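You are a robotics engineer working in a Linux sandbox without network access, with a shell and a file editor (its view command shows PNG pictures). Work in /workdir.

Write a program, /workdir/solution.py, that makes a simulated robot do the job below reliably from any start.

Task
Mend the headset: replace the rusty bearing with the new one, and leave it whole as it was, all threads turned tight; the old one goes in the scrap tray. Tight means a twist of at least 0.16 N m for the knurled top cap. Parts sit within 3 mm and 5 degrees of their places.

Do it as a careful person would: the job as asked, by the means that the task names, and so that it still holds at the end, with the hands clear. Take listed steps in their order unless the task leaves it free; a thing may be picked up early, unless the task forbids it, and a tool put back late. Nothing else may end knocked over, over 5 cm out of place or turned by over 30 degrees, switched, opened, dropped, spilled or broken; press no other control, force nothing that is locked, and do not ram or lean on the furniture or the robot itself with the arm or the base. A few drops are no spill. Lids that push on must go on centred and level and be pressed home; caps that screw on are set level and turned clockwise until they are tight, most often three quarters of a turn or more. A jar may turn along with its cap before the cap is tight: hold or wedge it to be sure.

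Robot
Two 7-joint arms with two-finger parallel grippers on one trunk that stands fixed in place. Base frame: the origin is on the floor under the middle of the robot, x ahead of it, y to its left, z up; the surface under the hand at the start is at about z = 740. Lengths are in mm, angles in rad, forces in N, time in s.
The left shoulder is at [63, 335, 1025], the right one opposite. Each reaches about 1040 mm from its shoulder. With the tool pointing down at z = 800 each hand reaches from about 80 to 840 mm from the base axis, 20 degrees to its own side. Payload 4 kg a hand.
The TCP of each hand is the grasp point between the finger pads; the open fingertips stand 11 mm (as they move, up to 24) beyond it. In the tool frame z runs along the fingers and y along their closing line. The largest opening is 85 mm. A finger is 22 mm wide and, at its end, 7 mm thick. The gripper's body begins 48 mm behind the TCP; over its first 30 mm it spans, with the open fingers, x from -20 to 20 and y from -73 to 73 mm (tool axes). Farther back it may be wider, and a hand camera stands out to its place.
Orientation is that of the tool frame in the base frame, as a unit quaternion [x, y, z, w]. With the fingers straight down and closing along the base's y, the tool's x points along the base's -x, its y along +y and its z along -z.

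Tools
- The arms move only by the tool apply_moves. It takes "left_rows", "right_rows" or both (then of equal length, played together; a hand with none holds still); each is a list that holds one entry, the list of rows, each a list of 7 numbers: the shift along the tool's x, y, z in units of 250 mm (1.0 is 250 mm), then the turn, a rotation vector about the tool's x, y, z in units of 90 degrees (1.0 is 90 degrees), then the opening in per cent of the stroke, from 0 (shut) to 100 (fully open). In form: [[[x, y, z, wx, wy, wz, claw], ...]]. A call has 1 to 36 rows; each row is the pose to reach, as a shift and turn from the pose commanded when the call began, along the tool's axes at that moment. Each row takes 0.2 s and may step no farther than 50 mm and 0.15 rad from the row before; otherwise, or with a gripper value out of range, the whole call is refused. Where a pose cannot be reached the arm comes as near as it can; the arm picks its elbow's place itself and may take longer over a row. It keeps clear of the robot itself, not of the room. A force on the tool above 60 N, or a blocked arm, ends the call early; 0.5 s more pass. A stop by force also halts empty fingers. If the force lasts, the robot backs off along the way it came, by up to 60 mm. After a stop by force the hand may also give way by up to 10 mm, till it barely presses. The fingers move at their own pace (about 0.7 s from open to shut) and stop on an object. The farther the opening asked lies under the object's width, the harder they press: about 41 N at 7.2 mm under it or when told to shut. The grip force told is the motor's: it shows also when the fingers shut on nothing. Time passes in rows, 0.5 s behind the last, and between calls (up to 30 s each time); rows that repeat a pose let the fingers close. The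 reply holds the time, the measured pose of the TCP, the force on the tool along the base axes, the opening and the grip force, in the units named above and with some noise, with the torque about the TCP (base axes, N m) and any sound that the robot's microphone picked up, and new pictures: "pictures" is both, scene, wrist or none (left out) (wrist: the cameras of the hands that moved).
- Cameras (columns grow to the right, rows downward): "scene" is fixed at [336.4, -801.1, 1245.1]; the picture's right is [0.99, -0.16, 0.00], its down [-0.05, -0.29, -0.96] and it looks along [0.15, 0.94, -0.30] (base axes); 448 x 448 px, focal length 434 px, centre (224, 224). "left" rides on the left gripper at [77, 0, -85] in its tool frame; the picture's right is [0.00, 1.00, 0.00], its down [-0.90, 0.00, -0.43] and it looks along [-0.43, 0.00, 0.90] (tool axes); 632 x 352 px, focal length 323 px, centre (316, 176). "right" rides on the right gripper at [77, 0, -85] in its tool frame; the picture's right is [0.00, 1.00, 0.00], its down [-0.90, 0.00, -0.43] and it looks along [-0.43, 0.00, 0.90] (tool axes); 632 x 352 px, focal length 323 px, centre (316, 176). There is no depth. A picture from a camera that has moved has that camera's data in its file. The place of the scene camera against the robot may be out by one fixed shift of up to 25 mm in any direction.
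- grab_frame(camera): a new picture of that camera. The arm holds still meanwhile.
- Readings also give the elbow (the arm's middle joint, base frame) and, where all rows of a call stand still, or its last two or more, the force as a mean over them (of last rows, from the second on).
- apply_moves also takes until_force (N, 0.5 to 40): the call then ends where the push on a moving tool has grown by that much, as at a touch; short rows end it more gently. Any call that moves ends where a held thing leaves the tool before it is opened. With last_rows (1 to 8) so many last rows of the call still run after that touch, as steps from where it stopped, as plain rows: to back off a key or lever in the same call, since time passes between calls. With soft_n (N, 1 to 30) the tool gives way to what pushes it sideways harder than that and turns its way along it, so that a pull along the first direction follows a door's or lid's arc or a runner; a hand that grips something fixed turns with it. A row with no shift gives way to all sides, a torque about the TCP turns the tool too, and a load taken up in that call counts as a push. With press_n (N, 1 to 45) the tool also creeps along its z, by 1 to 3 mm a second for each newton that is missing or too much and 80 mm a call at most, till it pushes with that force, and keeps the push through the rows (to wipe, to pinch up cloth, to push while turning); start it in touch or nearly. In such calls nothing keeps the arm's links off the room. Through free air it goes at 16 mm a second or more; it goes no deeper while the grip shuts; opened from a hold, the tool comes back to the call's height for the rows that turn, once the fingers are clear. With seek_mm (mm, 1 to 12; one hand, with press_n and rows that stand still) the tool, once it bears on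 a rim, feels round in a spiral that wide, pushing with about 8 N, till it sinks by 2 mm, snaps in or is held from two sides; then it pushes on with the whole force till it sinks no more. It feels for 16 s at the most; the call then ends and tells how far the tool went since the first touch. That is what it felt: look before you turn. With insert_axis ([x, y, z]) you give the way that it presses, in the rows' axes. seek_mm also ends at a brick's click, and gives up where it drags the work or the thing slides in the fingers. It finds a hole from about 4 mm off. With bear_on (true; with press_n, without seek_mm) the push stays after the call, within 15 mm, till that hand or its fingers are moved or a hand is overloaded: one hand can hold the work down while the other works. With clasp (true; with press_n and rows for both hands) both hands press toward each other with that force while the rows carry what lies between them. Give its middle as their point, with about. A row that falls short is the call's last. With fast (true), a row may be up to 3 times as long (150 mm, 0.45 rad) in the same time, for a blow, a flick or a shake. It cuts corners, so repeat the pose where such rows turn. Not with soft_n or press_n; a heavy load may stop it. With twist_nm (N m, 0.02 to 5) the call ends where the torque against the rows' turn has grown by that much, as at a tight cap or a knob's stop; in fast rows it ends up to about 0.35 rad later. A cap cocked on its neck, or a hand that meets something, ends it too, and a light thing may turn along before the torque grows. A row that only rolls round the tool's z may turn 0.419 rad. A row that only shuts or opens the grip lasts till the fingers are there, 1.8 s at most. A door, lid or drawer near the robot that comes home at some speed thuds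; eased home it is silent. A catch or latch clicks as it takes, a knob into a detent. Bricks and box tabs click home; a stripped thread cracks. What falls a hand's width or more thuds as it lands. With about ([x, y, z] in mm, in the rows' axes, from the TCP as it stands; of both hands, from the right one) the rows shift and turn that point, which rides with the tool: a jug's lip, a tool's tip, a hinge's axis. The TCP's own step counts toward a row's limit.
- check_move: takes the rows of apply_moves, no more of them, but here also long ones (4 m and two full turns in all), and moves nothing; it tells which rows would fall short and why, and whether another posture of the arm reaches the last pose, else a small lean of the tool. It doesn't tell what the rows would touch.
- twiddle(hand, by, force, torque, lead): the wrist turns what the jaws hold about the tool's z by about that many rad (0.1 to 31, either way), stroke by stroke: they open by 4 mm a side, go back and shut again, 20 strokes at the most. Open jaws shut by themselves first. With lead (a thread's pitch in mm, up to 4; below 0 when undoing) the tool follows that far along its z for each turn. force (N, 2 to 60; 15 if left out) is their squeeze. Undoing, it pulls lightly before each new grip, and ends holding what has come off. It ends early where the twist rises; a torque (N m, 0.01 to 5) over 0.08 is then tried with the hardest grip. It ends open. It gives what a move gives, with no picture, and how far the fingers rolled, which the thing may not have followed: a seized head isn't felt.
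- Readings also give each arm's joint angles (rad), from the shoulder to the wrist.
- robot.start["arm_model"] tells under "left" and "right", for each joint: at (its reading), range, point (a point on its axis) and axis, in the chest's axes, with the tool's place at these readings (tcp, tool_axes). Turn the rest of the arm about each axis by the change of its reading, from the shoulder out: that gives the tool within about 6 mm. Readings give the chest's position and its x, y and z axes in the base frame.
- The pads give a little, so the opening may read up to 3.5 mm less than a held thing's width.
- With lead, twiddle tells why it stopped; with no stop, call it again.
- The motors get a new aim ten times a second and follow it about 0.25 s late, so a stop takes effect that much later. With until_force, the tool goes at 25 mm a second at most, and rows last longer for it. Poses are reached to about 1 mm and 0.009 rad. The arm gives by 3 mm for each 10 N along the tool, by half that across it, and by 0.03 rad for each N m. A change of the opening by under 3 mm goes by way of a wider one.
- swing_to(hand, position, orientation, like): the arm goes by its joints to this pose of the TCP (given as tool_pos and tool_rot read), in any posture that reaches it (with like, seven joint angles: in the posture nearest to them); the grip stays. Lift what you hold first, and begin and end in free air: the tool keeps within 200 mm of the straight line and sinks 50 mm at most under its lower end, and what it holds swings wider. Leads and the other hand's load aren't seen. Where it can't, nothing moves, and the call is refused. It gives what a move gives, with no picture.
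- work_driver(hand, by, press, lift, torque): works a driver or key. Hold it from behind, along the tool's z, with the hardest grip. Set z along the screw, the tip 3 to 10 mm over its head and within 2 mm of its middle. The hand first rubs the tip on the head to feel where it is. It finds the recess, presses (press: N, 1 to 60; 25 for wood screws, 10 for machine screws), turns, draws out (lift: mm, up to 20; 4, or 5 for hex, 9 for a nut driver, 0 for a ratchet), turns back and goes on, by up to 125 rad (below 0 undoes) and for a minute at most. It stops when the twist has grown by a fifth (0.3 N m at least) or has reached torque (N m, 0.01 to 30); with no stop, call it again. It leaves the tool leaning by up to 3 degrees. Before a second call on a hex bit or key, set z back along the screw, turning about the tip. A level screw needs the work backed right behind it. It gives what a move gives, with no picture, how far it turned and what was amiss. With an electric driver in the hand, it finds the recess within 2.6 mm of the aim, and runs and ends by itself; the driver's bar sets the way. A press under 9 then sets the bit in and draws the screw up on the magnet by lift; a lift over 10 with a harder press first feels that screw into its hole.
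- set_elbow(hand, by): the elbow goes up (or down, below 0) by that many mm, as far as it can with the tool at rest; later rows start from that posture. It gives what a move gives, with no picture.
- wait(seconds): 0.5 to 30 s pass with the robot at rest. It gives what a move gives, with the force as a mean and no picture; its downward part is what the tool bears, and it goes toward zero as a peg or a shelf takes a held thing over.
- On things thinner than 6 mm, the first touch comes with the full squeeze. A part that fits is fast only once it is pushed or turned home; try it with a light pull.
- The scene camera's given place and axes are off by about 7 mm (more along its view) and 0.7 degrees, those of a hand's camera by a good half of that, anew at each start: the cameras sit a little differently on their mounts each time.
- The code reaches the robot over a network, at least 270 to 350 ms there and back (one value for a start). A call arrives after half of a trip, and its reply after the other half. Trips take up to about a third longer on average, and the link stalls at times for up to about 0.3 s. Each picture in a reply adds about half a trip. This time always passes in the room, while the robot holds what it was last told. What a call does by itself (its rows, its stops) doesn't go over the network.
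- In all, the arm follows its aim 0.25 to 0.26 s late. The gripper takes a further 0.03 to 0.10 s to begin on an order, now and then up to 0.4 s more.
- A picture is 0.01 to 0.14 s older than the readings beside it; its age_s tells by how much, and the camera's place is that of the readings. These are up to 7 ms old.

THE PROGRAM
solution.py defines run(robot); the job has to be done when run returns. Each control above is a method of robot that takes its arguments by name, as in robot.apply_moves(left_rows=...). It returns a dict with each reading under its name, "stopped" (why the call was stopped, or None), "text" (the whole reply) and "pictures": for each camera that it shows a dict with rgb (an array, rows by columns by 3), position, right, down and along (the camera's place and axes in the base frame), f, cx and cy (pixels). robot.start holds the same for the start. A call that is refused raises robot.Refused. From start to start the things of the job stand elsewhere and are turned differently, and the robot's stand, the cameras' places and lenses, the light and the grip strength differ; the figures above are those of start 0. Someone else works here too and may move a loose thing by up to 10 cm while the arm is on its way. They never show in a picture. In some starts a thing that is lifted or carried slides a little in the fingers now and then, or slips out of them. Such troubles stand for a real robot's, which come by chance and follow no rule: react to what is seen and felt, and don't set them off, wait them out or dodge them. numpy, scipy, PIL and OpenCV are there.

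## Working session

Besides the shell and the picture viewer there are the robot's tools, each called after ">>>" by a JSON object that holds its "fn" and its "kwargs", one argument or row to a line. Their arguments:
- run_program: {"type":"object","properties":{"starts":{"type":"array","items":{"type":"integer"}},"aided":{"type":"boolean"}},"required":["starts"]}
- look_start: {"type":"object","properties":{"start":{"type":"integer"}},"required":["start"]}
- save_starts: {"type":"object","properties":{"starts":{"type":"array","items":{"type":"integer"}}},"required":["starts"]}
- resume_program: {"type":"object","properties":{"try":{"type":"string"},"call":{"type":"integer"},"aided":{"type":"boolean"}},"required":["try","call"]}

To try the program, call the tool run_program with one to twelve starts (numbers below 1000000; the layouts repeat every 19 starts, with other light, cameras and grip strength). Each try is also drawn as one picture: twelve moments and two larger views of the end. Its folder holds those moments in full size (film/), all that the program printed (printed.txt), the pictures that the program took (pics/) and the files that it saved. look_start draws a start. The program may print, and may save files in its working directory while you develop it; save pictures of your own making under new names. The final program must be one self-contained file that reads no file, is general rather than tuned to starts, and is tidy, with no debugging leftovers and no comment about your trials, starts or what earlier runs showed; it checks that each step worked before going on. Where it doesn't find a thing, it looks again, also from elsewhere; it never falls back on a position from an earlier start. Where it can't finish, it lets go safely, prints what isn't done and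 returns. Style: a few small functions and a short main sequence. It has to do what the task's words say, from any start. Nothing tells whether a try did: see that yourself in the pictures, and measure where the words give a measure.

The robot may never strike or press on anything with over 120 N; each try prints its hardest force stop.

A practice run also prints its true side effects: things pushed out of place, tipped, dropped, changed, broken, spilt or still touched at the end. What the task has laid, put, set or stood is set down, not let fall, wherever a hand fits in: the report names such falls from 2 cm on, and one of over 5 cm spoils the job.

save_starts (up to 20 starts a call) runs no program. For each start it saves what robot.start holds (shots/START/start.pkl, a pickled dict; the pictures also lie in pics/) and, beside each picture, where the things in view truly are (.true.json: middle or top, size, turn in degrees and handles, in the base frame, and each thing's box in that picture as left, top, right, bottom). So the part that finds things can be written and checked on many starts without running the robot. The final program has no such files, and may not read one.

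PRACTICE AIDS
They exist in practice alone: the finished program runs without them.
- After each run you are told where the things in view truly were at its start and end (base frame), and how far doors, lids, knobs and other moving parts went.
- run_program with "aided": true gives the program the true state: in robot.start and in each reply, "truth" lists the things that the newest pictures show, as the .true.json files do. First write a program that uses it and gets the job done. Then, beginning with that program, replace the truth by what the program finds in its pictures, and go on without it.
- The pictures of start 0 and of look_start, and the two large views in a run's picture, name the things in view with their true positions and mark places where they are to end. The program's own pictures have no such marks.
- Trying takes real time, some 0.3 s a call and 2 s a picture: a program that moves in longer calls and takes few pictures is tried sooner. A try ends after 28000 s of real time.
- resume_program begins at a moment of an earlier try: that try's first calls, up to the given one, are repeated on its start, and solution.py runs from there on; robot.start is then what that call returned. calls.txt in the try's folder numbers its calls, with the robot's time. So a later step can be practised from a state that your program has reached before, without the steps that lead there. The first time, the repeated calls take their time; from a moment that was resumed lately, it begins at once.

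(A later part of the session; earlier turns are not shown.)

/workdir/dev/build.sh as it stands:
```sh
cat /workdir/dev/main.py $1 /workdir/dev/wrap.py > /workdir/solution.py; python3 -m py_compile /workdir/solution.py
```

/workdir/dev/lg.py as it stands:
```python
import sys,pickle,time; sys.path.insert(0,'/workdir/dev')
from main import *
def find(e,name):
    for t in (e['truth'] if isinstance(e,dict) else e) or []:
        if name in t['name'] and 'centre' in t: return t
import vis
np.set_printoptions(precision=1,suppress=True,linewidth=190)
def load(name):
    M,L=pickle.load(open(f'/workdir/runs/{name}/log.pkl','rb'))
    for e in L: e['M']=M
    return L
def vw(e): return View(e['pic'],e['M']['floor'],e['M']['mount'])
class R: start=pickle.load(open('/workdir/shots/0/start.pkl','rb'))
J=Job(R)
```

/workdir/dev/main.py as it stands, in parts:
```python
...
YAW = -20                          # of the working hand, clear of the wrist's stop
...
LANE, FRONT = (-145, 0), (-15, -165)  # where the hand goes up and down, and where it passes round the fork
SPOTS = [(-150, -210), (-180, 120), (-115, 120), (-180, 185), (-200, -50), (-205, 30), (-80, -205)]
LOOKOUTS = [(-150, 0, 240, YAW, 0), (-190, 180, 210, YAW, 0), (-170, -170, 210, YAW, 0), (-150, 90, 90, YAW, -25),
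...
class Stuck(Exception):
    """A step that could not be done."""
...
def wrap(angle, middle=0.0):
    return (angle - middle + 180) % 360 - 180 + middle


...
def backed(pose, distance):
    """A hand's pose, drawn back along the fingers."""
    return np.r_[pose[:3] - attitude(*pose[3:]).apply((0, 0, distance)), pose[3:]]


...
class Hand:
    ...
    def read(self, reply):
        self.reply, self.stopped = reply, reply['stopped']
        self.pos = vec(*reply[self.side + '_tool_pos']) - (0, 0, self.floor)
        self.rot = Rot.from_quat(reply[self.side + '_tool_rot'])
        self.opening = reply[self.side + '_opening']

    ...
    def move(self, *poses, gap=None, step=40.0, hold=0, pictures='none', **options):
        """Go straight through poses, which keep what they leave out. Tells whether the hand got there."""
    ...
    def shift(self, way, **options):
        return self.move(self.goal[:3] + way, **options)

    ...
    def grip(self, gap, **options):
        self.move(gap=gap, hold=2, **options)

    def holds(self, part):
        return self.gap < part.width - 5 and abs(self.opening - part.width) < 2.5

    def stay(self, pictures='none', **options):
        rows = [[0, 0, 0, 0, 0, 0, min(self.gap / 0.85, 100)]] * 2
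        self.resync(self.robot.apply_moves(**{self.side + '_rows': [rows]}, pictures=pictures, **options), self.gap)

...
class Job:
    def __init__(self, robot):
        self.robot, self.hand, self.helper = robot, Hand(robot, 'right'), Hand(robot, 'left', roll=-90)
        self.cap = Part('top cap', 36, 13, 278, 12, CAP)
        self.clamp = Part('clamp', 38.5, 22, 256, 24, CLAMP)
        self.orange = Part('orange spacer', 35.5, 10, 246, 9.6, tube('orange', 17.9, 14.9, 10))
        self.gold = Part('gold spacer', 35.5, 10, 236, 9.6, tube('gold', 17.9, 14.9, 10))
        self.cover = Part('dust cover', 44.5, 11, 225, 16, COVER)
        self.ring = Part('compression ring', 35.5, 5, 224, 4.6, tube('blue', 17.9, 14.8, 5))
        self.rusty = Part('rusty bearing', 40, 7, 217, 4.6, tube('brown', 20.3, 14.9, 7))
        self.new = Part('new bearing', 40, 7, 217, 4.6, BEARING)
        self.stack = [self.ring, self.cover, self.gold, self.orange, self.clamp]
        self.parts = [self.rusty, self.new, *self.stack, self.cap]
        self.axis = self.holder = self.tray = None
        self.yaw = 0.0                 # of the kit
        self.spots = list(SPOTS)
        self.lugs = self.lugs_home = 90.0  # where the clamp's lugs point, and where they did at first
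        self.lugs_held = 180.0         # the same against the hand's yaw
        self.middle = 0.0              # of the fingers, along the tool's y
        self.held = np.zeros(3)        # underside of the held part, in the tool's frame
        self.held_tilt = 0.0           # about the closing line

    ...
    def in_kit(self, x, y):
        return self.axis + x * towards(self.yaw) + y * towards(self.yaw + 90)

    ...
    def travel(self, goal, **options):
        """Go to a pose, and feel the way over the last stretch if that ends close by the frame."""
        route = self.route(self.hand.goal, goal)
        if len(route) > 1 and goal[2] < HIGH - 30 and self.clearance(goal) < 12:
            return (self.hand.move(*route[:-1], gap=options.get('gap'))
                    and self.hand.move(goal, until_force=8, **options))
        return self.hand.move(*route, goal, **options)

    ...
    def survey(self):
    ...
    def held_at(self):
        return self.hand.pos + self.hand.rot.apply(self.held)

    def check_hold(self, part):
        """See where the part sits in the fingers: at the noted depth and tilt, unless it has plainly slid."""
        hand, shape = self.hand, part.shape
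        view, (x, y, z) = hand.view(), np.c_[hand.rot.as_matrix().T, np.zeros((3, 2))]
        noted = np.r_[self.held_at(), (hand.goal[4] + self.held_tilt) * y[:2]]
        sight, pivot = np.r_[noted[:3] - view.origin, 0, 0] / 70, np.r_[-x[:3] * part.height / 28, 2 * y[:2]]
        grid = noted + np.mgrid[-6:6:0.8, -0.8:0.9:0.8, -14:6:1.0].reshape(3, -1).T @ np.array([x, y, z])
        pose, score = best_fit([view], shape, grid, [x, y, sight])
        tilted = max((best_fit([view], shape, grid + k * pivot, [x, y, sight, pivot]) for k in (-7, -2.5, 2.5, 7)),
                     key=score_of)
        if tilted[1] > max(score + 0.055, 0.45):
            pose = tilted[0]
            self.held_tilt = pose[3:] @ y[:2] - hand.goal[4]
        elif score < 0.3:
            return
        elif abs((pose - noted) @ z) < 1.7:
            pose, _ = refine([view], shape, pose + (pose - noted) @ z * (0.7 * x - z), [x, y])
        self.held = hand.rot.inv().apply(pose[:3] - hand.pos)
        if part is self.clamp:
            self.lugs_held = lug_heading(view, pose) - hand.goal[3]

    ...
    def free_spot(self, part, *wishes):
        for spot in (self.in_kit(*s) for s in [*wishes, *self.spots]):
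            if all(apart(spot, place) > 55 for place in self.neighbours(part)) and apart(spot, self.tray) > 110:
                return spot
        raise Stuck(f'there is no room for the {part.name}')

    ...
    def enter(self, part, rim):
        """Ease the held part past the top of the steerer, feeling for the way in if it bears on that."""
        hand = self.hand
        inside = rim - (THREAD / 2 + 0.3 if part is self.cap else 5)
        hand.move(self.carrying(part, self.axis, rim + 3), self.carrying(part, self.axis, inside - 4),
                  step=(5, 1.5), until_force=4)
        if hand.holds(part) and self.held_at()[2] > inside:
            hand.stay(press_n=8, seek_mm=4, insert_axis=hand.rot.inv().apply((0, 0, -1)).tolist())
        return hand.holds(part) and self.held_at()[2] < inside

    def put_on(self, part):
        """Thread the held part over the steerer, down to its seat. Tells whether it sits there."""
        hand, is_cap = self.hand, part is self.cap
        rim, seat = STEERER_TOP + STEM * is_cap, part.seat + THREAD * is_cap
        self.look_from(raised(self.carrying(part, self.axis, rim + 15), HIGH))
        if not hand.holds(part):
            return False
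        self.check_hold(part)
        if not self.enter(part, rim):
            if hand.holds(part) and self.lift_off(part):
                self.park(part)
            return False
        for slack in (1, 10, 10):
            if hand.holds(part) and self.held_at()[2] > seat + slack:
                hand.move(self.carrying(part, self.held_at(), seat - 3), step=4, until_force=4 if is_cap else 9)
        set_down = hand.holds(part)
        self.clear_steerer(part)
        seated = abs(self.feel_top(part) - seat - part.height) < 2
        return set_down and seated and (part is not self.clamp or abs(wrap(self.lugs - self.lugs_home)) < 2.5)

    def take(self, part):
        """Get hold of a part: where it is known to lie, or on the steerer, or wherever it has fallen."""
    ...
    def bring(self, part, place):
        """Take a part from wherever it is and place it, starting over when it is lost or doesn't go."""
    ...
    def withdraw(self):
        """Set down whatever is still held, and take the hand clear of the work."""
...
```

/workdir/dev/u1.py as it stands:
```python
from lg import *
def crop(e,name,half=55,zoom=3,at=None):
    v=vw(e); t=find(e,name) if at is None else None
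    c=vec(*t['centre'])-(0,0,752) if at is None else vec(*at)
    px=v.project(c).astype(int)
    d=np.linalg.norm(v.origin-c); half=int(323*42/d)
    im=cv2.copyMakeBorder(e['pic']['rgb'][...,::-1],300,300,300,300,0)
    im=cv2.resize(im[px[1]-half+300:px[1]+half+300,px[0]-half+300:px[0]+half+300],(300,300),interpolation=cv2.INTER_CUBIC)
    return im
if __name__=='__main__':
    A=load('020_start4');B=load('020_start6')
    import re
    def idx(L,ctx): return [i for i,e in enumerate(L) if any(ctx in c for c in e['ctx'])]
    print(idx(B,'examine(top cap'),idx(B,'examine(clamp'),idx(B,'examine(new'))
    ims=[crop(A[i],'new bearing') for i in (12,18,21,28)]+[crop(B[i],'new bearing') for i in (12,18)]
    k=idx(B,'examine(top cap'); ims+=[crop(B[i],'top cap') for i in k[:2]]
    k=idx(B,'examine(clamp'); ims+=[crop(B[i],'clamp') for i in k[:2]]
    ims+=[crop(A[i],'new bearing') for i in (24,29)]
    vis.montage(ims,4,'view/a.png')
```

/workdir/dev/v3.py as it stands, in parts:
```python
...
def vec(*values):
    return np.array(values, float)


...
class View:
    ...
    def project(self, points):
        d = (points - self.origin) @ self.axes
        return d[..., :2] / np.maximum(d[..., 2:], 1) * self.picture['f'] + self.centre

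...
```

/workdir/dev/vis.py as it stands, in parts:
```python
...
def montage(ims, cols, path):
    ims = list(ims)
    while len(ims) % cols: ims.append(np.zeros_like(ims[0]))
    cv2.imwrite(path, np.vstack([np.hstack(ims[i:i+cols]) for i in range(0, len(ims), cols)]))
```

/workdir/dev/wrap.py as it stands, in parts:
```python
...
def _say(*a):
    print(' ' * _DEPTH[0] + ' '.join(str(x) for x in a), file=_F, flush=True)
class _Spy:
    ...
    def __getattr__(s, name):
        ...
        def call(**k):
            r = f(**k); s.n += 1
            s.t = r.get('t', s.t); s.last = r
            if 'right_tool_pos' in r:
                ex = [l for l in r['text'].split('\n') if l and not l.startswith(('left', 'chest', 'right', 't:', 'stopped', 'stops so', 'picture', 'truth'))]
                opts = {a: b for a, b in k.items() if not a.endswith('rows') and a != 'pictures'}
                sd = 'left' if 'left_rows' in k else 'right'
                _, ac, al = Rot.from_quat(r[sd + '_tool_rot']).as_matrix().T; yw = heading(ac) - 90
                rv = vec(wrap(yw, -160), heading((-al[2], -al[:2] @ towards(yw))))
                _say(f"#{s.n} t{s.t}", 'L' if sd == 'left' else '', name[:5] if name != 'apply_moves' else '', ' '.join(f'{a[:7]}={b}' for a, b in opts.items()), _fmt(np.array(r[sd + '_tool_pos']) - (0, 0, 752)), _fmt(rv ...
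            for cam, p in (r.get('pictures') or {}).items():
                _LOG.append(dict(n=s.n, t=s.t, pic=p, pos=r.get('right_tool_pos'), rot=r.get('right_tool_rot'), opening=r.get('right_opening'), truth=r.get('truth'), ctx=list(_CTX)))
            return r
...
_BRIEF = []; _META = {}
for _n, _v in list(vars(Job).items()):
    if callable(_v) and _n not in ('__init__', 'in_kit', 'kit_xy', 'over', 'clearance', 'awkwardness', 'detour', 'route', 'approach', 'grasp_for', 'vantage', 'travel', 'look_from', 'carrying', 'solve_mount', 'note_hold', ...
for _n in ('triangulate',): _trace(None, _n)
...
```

```bash
cd /workdir; python3 - <<'E'
s=open('dev/main.py').read()
def rep(a,b,n=1):
    global s
    assert s.count(a)>=1,a
    if n==1: assert s.count(a)==1,a
    s=s.replace(a,b)
rep("SPOTS = [(-150, -210), (-180, 120), (-115, 120), (-180, 185), (-200, -50), (-205, 30), (-80, -205)]",
    "SPOTS = [(-150, -210), (-180, 120), (-180, 185), (-80, -205), (-200, -50), (-205, 30), (-115, 120)]")
rep("""        if hand.holds(part) and self.held_at()[2] > inside:
            hand.stay(""","""        if self.holds_above(part, inside):
            hand.shift((0, 0, -8), step=1.5, until_force=4)
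        if self.holds_above(part, inside):
            hand.stay(""")
rep("""            if hand.holds(part) and self.held_at()[2] > seat + slack:
""","""            if self.holds_above(part, seat + slack):
""")
rep("""    def check_hold(""","""    def holds_above(self, part, z):
        return self.hand.holds(part) and self.held_at()[2] > z

    def check_hold(""")
rep("for spot in (self.in_kit(*s) for s in [*wishes, *self.spots]):","for spot in (self.in_kit(*s) for s in [*wishes, *SPOTS]):")
rep("        self.spots = list(SPOTS)\n","")
open('dev/main.py','w').write(s)
w=open('dev/wrap.py').read()
w=w.replace("'held_at', 'take',","'held_at', 'holds_above', 'take',").replace("if not a.endswith('rows') and a != 'pictures'","if not a.endswith('rows') and a not in ('pictures', 'insert_axis')")
open('dev/wrap.py','w').write(w)
E
cat > dev/pe.py <<'E'


def get(job, part):
    for _ in range(5):
        if job.hand.holds(part) or job.take(part): return
    raise Stuck('get')

def misplace(job, part, x, y, z, lean=0, yaw=YAW, home=None):
    get(job, part); hand = job.hand
    job.travel(np.r_[job.in_kit(x, y), 90, yaw, 0]); hand.move(np.r_[hand.goal[:4], lean])
    hand.shift(np.r_[job.in_kit(x, y), z] - job.held_at(), step=8, until_force=4)
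    hand.grip(part.width + 30); hand.move(backed(hand.goal, 50), hold=5); hand.move(np.r_[hand.goal[:2], 100, hand.goal[3], 0])
    part.pose = home
    _say('DROPPED'); _BRIEF.append('DROP')

def run(robot):
    job = Job(robot); job.survey(); new, cap, clamp = job.new, job.cap, job.clamp
    def attempt(*a):
        try: job.bring(*a)
        except Stuck as e: print('STUCK', e)
    attempt(cap, job.park); home = cap.pose.copy()
    attempt(clamp, job.park); chome = clamp.pose.copy()
    misplace(job, clamp, -190, -40, 2, 0, -200, chome); attempt(clamp, job.put_on)
    for x, y, z, lean, yaw in [(-120, -40, 11, 0, -20), (-150, -50, 14, 15, -20), (-60, -190, 14, 15, -120), (-150, 0, 14, -15, -20)]:
        misplace(job, cap, x, y, z, lean, yaw, home); attempt(cap, job.park)
    misplace(job, cap, -150, 20, 14, 15, -250, home); attempt(cap, job.put_on)
    misplace(job, new, -246, 0, 3, 0, -20, new.pose.copy()); attempt(new, job.park)
    job.withdraw()
E
sh dev/build.sh dev/pe.py
```

```text
(no output)
```

>>> {"fn": "run_program", "kwargs": {
  "starts": [2],
  "aided": true
}}

```text
start 2: the program ran to its end; ended at 980 s after 277 calls; force stops 0; side effects: grease pot tipped; grease pot on the floor; grease pot was pushed out of place; grease pot was dropped, not set down; picture: runs/026_start2/film.png
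truly, at the start (base frame, mm): new bearing middle [366.0, -220.0, 765.0], turned -90.0 degrees; black dust cover middle [551.0, -89.0, 982.0], turned -90.0 degrees; gold steerer spacer middle [551.0, -89.0, 993.0], turned -90.0 degrees; orange steerer spacer middle [551.0, -89.0, 1003.0], turned -90.0 degrees; teal collar clamp middle [551.0, -83.0, 1019.0], turned -90.0 degrees; knurled top cap middle [551.0, -89.0, 1031.0], turned -90.0 degrees; rusty bearing middle [551.0, -89.0, 972.0], turned -90.0 degrees; scrap tray top [381.0, 250.0, 756.0], turned 90.0 degrees; purple scooter frame middle [551.0, 213.0, 890.0], turned -90.0 degrees; headset kit board middle [466.0, 80.0, 800.0], turned -90.0 degrees; scrap tray middle [381.0, 250.0, 764.0], turned -90.0 degrees
truly, at the end (base frame, mm): new bearing middle [366.0, -220.0, 765.0], turned -90.0 degrees; black dust cover middle [551.0, -89.0, 982.0], turned -90.0 degrees; gold steerer spacer middle [551.0, -89.0, 993.0], turned -90.0 degrees; orange steerer spacer middle [551.0, -89.0, 1003.0], turned -90.0 degrees; teal collar clamp middle [551.0, -83.0, 1019.0], turned -90.0 degrees; knurled top cap middle [405.0, -139.0, 763.0], turned -100.0 degrees; rusty bearing middle [551.0, -89.0, 972.0], turned -90.0 degrees; scrap tray top [381.0, 250.0, 756.0], turned 90.0 degrees; purple scooter frame middle [551.0, 213.0, 890.0], turned -90.0 degrees; headset kit board middle [466.0, 80.0, 800.0], turned -90.0 degrees; scrap tray middle [381.0, 250.0, 764.0], turned -90.0 degrees
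STUCK the top cap is not to be seen
File "solution.py", line 989, in run
    misplace(job, cap, x, y, z, lean, yaw, home); attempt(cap, job.park)
    ~~~~~~~~^^^^^^^^^^^^^^^^^^^^^^^^^^^^^^^^^^^^
  File "solution.py", line 973, in misplace
    get(job, part); hand = job.hand
    ~~~^^^^^^^^^^^
  File "solution.py", line 969, in get
    if job.hand.holds(part) or job.take(part): return
                               ~~~~~~~~^^^^^^
  File "solution.py", line 898, in take
    return self.pick_up(part)
           ~~~~~~~~~~~~^^^^^^
  File "solution.py", line 1041, in g
    try: r = f(*a, **k)
             ~^^^^^^^^^
  File "solution.py", line 748, in pick_up
    self.locate(part)
    ~~~~~~~~~~~^^^^^^
  File "solution.py", line 1041, in g
    try: r = f(*a, **k)
             ~^^^^^^^^^
  File "solution.py", line 603, in locate
    raise Stuck(f'the {part.name} is not to be seen')
<run_path>.Stuck: the top cap is not to be seen

t 980.1 retries: examine(new bearing)=True DROP examine(clamp)=False examine(clamp)=True DROP examine(top cap)=False examine(top cap)=True DROP examine(top cap)=False examine(top cap)=False examine(top cap)=False examine(top cap)=False examine(top cap)=True pick_up(top cap)@539 examine(top cap)=True pick_up(top cap)@563 examine(top cap)=True pick_up(top cap)@587 examine(top cap)=True pick_up(top cap)@605 examine(top cap)=True pick_up(top cap)@629 examine(top cap)=True pick_up(top cap)@659 examine(top cap)=True pick_up(top cap)@685 examine(top cap)=True pick_up(top cap)@703 examine(top cap)=True pick_up(top cap)@727 examine(top cap)=True pick_up(top cap)@757 examine(top cap)=True pick_up(top cap)@782 examine(top cap)=True pick_up(top cap)@807 examine(top cap)=False examine(top cap)=False examine(top cap)=False examine(top cap)=False examine(top cap)=False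 examine(top cap)=False
```

```bash
cd /workdir; f=runs/026_start2/trace.txt; awk '/DROPPED/{n++} n>=2' $f | grep -v -E "^\s*> (straddle|take_off)" | cut -c1-170 | head -150
```

```text
DROPPED
> bring(top cap,park)
 > pick_up(top cap)
  > locate(top cap)
   #106 t404.6    [446.0, -219.6, 83.5] [-20.0, 0.1] F 0.9  op 50.5   PIC29
   < confirm = False
     pose [444.9, -219.9, 14.0, 0.0, 0.0] flipped False TRUE [430.0, -130.0] z0..23 yaw -93.0 tilt 0
   > examine(top cap,[444.9, -219.9, 14.0, 0.0, 0.0])
    #107 t406.5    [428.8, -266.7, 101.8] [-20.0, -0.1] F 0.8  op 85.1   PIC30
    #108 t408.5    [462.3, -171.5, 99.9] [-20.0, -0.1] F 0.5  op 85.1   PIC31
    < triangulate((view,view),light,where) = (None,0.00)
   < examine = False
     pose None flipped False TRUE [430.0, -130.0] z0..23 yaw -93.0 tilt 0
   #109 t411.6    [397.2, -90.7, 243.5] [-19.9, -0.1] F 1.0  op 85.1   PIC32
   < guess = [432.2, -132.9, 0.0, 0.0, 0.0]
   > examine(top cap,[432.2, -132.9, 0.0, 0.0, 0.0])
    #110 t414.2    [417.6, -182.0, 98.1] [-20.0, 0.0] F 1.1  op 85.1   PIC33
    #111 t416.2    [449.4, -88.4, 97.8] [-20.0, -0.1] F 1.1  op 85.1   PIC34
    < triangulate((view,view),light,where) = ([428.9, -130.5, 10.0, 0.0, 0.0],0.70)
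   < examine = True
     pose [428.9, -130.5, 10.0, 0.0, 0.0] flipped False TRUE [430.0, -130.0] z0..23 yaw -93.0 tilt 0
  #112 t422.0    [427.0, -131.3, 79.0] [-20.0, -0.1] F 0.5  op 50.0   
  #113 t424.8   until_f=8 [428.3, -129.4, 28.9] [-19.9, 0.0] F 0.5  op 50.0   
  #114 t426.1    [428.4, -129.9, 29.6] [-20.0, -0.1] F 0.9  op 50.0   
  #115 t427.9    [428.5, -129.9, 29.7] [-20.0, -0.1] F 1.5  op 35.7   
  #116 t429.4    [431.5, -132.0, 80.3] [-20.0, 0.0] F 0.7  op 35.7   
 < pick_up = True
 > park(top cap)
  > set_down(top cap,[445.1, -220.0],14)
   #117 t431.3    [443.3, -219.5, 58.5] [-20.0, -0.0] F 0.7  op 35.7   PIC35
     held [-0.5, -0.7, 20.0] tilt 0.00
   #118 t435.5   until_f=3 [445.0, -218.1, 32.7] [-20.0, -0.0] F 1.2  op 35.7 row 11 : TOUCH  
   #119 t436.9    [446.5, -217.7, 32.8] [-20.0, 0.1] F 1.4  op 47.6   
   #120 t438.3    [444.8, -218.9, 81.6] [-20.0, -0.2] F 0.5  op 47.6   PIC36
   < confirm = True
     pose [444.9, -218.8, 14.0, 0.0, 0.0] flipped False TRUE [446.0, -219.0] z3..26 yaw -93.0 tilt 0
  < set_down = True
 < park = True
> pick_up(top cap)
 > locate(top cap)
  #121 t440.4    [444.8, -218.0, 83.3] [-20.0, -0.0] F 0.6  op 50.1   PIC37
  < confirm = True
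    pose [445.0, -218.7, 14.0, 0.0, 0.0] flipped False TRUE [446.0, -219.0] z3..26 yaw -93.0 tilt 0
 #122 t441.9    [444.4, -219.0, 83.4] [-20.0, -0.0] F 0.6  op 50.1   
 #123 t444.7   until_f=8 [444.0, -218.0, 34.0] [-19.9, 0.1] F 0.4  op 50.1   
 #124 t446.0    [445.1, -218.2, 34.0] [-20.0, 0.1] F 1.1  op 50.1   
 #125 t447.4    [445.1, -218.2, 34.2] [-20.0, -0.0] F 1.4  op 35.3   
 #126 t448.9    [446.4, -217.9, 85.2] [-20.0, -0.0] F 0.4  op 35.3   
< pick_up = True
#127 t450.4    [400.2, -138.8, 89.3] [-19.9, 0.1] F 0.9  op 35.3   
#128 t451.6    [399.8, -139.4, 89.0] [-19.9, 14.9] F 1.1  op 35.3   
#129 t454.7   until_f=4 [404.8, -139.4, 34.9] [-19.9, 14.9] F 0.9  op 35.3   
#130 t456.2    [405.5, -140.5, 34.5] [-20.3, 14.9] F 0.3  op 66.4   
#131 t458.4    [418.1, -145.6, 83.0] [-19.8, 15.4] F 0.6  op 66.4   
#132 t459.7    [417.6, -146.3, 98.9] [-20.0, 0.1] F 0.5  op 66.4   
DROPPED
> bring(top cap,park)
 > pick_up(top cap)
  > locate(top cap)
   #133 t461.5    [444.6, -219.4, 83.8] [-20.0, 0.2] F 0.4  op 50.2   PIC38
   < confirm = False
     pose [444.9, -219.9, 14.0, 0.0, 0.0] flipped False TRUE [405.0, -139.0] z-13..34 yaw -100.0 tilt 35
   > examine(top cap,[444.9, -219.9, 14.0, 0.0, 0.0])
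    #134 t463.4    [427.9, -264.7, 100.8] [-20.0, 0.1] F 1.0  op 85.2   PIC39
    #135 t465.3    [464.1, -172.4, 101.5] [-20.0, -0.2] F 1.2  op 85.2   PIC40
    < triangulate((view,view),light,where) = (None,0.00)
   < examine = False
     pose None flipped False TRUE [405.0, -139.0] z-13..34 yaw -100.0 tilt 35
   #136 t468.6    [400.5, -90.7, 236.1] [-19.9, -0.1] F 1.1  op 85.2   PIC41
   #137 t471.3    [359.4, 93.6, 207.0] [-20.0, -0.1] F 0.8  op 85.2   PIC42
   < guess = [410.8, -143.5, 0.0, 0.0, 0.0]
   > examine(top cap,[410.8, -143.5, 0.0, 0.0, 0.0])
    #138 t474.6    [394.9, -190.7, 100.8] [-20.0, 0.0] F 1.0  op 85.2   PIC43
    #139 t476.6    [428.6, -94.5, 99.8] [-20.0, 0.0] F 0.7  op 85.2   PIC44
    < triangulate((view,view),light,where) = ([406.1, -138.6, 1.9, 9.7, 3.0],0.27)
   < examine = False
     pose None flipped False TRUE [405.0, -139.0] z-13..34 yaw -100.0 tilt 35
   #140 t482.2    [377.5, -260.8, 208.2] [-20.0, -0.1] F 1.7  op 85.2   PIC45
   #141 t485.5    [398.9, 0.0, 89.9] [-20.2, -25.0] F 0.6  op 85.2   PIC46
   #142 t488.1    [401.1, 191.6, 90.0] [-20.2, -25.1] F 0.8  op 85.2   PIC47
   < guess = [695.4, 336.1, 0.0, 0.0, 0.0]
   > examine(top cap,[695.4, 336.1, 0.0, 0.0, 0.0])
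   < examine = False
     pose None flipped False TRUE [405.0, -139.0] z-13..34 yaw -100.0 tilt 35
   #143 t495.0    [405.3, -89.5, 200.6] [-156.3, -0.1] F 0.9  op 85.2   
   #144 t500.7    [561.9, -217.9, 198.8] [-269.8, 0.2] F 0.7  op 85.2   PIC48
   < guess = [548.4, -64.7, 0.0, 0.0, 0.0]
   > examine(top cap,[548.4, -64.7, 0.0, 0.0, 0.0])
   < examine = False
     pose None flipped False TRUE [405.0, -139.0] z-13..34 yaw -100.0 tilt 35
   #145 t506.6    [399.5, 190.3, 147.0] [-290.0, -0.0] F 0.9  op 85.2   PIC49
   #146 t514.1    [437.9, -138.7, 322.5] [-154.9, -10.1] F 0.5  op 85.2   
   #147 t518.7    [470.5, -190.8, 321.9] [-20.1, -20.1] F 0.8  op 85.2   PIC50
   < guess = [625.3, -466.0, 0.0, 0.0, 0.0]
   > examine(top cap,[625.3, -466.0, 0.0, 0.0, 0.0])
    #148 t524.5    [607.9, -512.3, 102.0] [-20.0, 0.1] F 0.6  op 85.2   PIC51
    #149 t526.5    [640.8, -420.3, 97.5] [-20.0, 0.1] F 1.0  op 85.2   PIC52
    < triangulate((view,view),light,where) = ([620.9, -470.1, 14.6, -38.0, 13.1],0.49)
   < examine = True
     pose [620.9, -470.1, 14.6, -38.0, 13.1] flipped False TRUE [405.0, -139.0] z-13..34 yaw -100.0 tilt 35
  #150 t533.7    [624.2, -465.2, 84.0] [-109.0, 0.0] F 1.1  op 50.3   
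  #151 t536.3   until_f=8 [625.3, -466.7, 53.5] [-109.0, -0.0] F 1.6  op 50.3 row 9 : TOUCH  
  #152 t537.8    [624.3, -465.5, 53.8] [-108.8, -0.0] F 1.9  op 50.3   
  #153 t539.2    [624.2, -466.2, 102.8] [-109.0, 0.1] F 0.3  op 50.3   
 < pick_up = False
 > pick_up(top cap)
  > locate(top cap)
   > examine(top cap,[620.9, -470.1, 14.6, -38.0, 13.1])
    #154 t542.8    [603.8, -516.8, 98.9] [-20.1, -0.2] F 1.2  op 85.2   PIC53
    #155 t544.9    [639.6, -421.3, 98.0] [-20.1, -0.1] F 0.9  op 85.2   PIC54
    < triangulate((view,view),light,where) = ([619.8, -468.4, 14.9, -35.4, 13.7],0.49)
   < examine = True
     pose [619.8, -468.4, 14.9, -35.4, 13.7] flipped False TRUE [405.0, -139.0] z-13..34 yaw -100.0 tilt 35
  #156 t552.9    [628.8, -445.0, 93.3] [-155.5, -0.1] F 1.1  op 50.2   
  #157 t557.5    [620.0, -464.5, 84.6] [-291.3, 0.0] F 0.7  op 50.2   
  #158 t560.1   until_f=8 [621.3, -464.3, 53.5] [-291.3, -0.1] F 2.1  op 50.2 row 9 : TOUCH  
  #159 t561.6    [621.2, -464.2, 53.5] [-291.2, -0.1] F 1.9  op 50.2   
  #160 t563.0    [620.1, -464.9, 102.1] [-291.2, 0.1] F 0.5  op 50.2   
 < pick_up = False
 > pick_up(top cap)
  > locate(top cap)
   > examine(top cap,[619.8, -468.4, 14.9, -35.4, 13.7])
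    #161 t567.7    [612.1, -489.5, 100.9] [-155.8, -0.1] F 0.8  op 85.3   
    #162 t572.4    [602.5, -515.1, 100.5] [-20.1, -0.0] F 0.4  op 85.3   PIC55
    #163 t574.5    [636.8, -421.9, 99.4] [-19.7, 0.1] F 1.0  op 85.3   PIC56
    < triangulate((view,view),light,where) = ([619.9, -469.2, 13.9, -36.1, 13.3],0.50)
   < examine = True
     pose [619.9, -469.2, 13.9, -36.1, 13.3] flipped False TRUE [405.0, -139.0] z-13..34 yaw -100.0 tilt 35
  #164 t581.5    [617.5, -479.0, 83.2] [-110.2, 15.1] F 0.8  op 50.4   
  #165 t584.4   until_f=8 [620.1, -470.8, 49.4] [-110.0, 15.1] F 2.2  op 50.9 row 10 : TOUCH  
  #166 t585.8    [620.0, -470.8, 49.4] [-110.0, 15.1] F 2.7  op 50.9   
  #167 t587.3    [615.5, -484.0, 96.7] [-110.0, 15.1] F 1.3  op 50.4   
 < pick_up = False
 > pick_up(top cap)
  > locate(top cap)
   > examine(top cap,[619.9, -469.2, 13.9, -36.1, 13.3])
    #168 t590.8    [602.8, -516.5, 100.5] [-20.0, 0.0] F 1.2  op 85.1   PIC57
    #169 t592.9    [635.5, -422.1, 100.8] [-20.1, 0.0] F 1.0  op 85.1   PIC58
    < triangulate((view,view),light,where) = ([619.0, -468.8, 14.4, -35.8, 13.5],0.50)
   < examine = True
     pose [619.0, -468.8, 14.4, -35.8, 13.5] flipped False TRUE [405.0, -139.0] z-13..34 yaw -100.0 tilt 35
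  #170 t599.9    [626.4, -450.7, 83.2] [-111.0, -15.0] F 0.9  op 50.5   
  #171 t602.5   until_f=8 [624.6, -457.5, 55.3] [-110.8, -15.0] F 2.2  op 50.5 row 9 : TOUCH  
  #172 t603.9    [624.5, -458.2, 55.2] [-110.9, -14.9] F 1.0  op 50.5   
  #173 t605.4    [627.6, -444.3, 104.7] [-110.3, -14.9] F 0.9  op 50.5   
 < pick_up = False
 > pick_up(top cap)
  > locate(top cap)
   > examine(top cap,[619.0, -468.8, 14.4, -35.8, 13.5])
    #174 t609.1    [603.1, -515.4, 99.7] [-20.0, 0.0] F 0.6  op 85.1   PIC59
```

View /workdir/runs/026_start2/film.png

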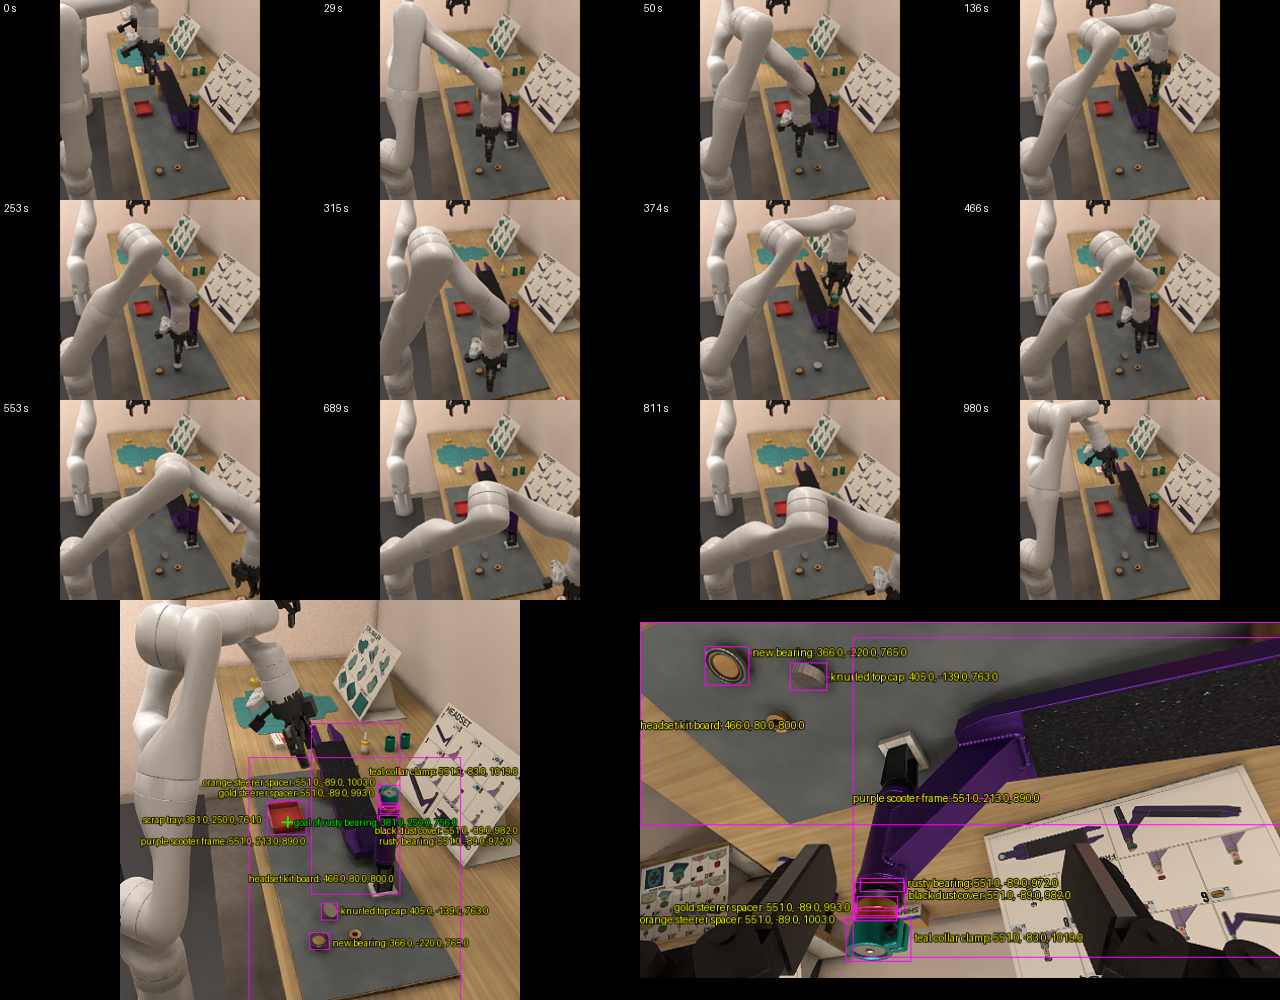

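```bash
cd /workdir; cat > dev/m.py <<'E'
from lg import *
from u1 import crop
A=load('026_start2')
ims=[crop(A[i],'top cap',at=(405,-139,11)) for i in (38,40,41,42,43,44,45,48,50,33)]+[crop(A[i],'',at=(626,-465,15)) for i in (51,52)]
vis.montage(ims,4,'view/a.png')
for i in (41,42,43,44,45,48,50):
    v=vw(A[i]); px=v.project(vec(405,-139,16)).astype(int)
    if 0<px[0]<632 and 0<px[1]<352: print(i,px,np.round(v.hsv[px[1]-2:px[1]+3,px[0]-2:px[0]+3].mean((0,1)),2).tolist())
E
python3 dev/m.py
```

```text
41 [268 128] [26.09000015258789, 0.17000000178813934, 1.1399999856948853]
42 [119 231] [23.93000030517578, 0.14000000059604645, 1.8200000524520874]
43 [400 150] [25.0, 0.2199999988079071, 1.3600000143051147]
44 [222 153] [25.850000381469727, 0.1599999964237213, 1.100000023841858]
45 [454  96] [24.729999542236328, 0.20999999344348907, 1.5]
48 [473 199] [23.90999984741211, 0.12999999523162842, 1.690000057220459]
```

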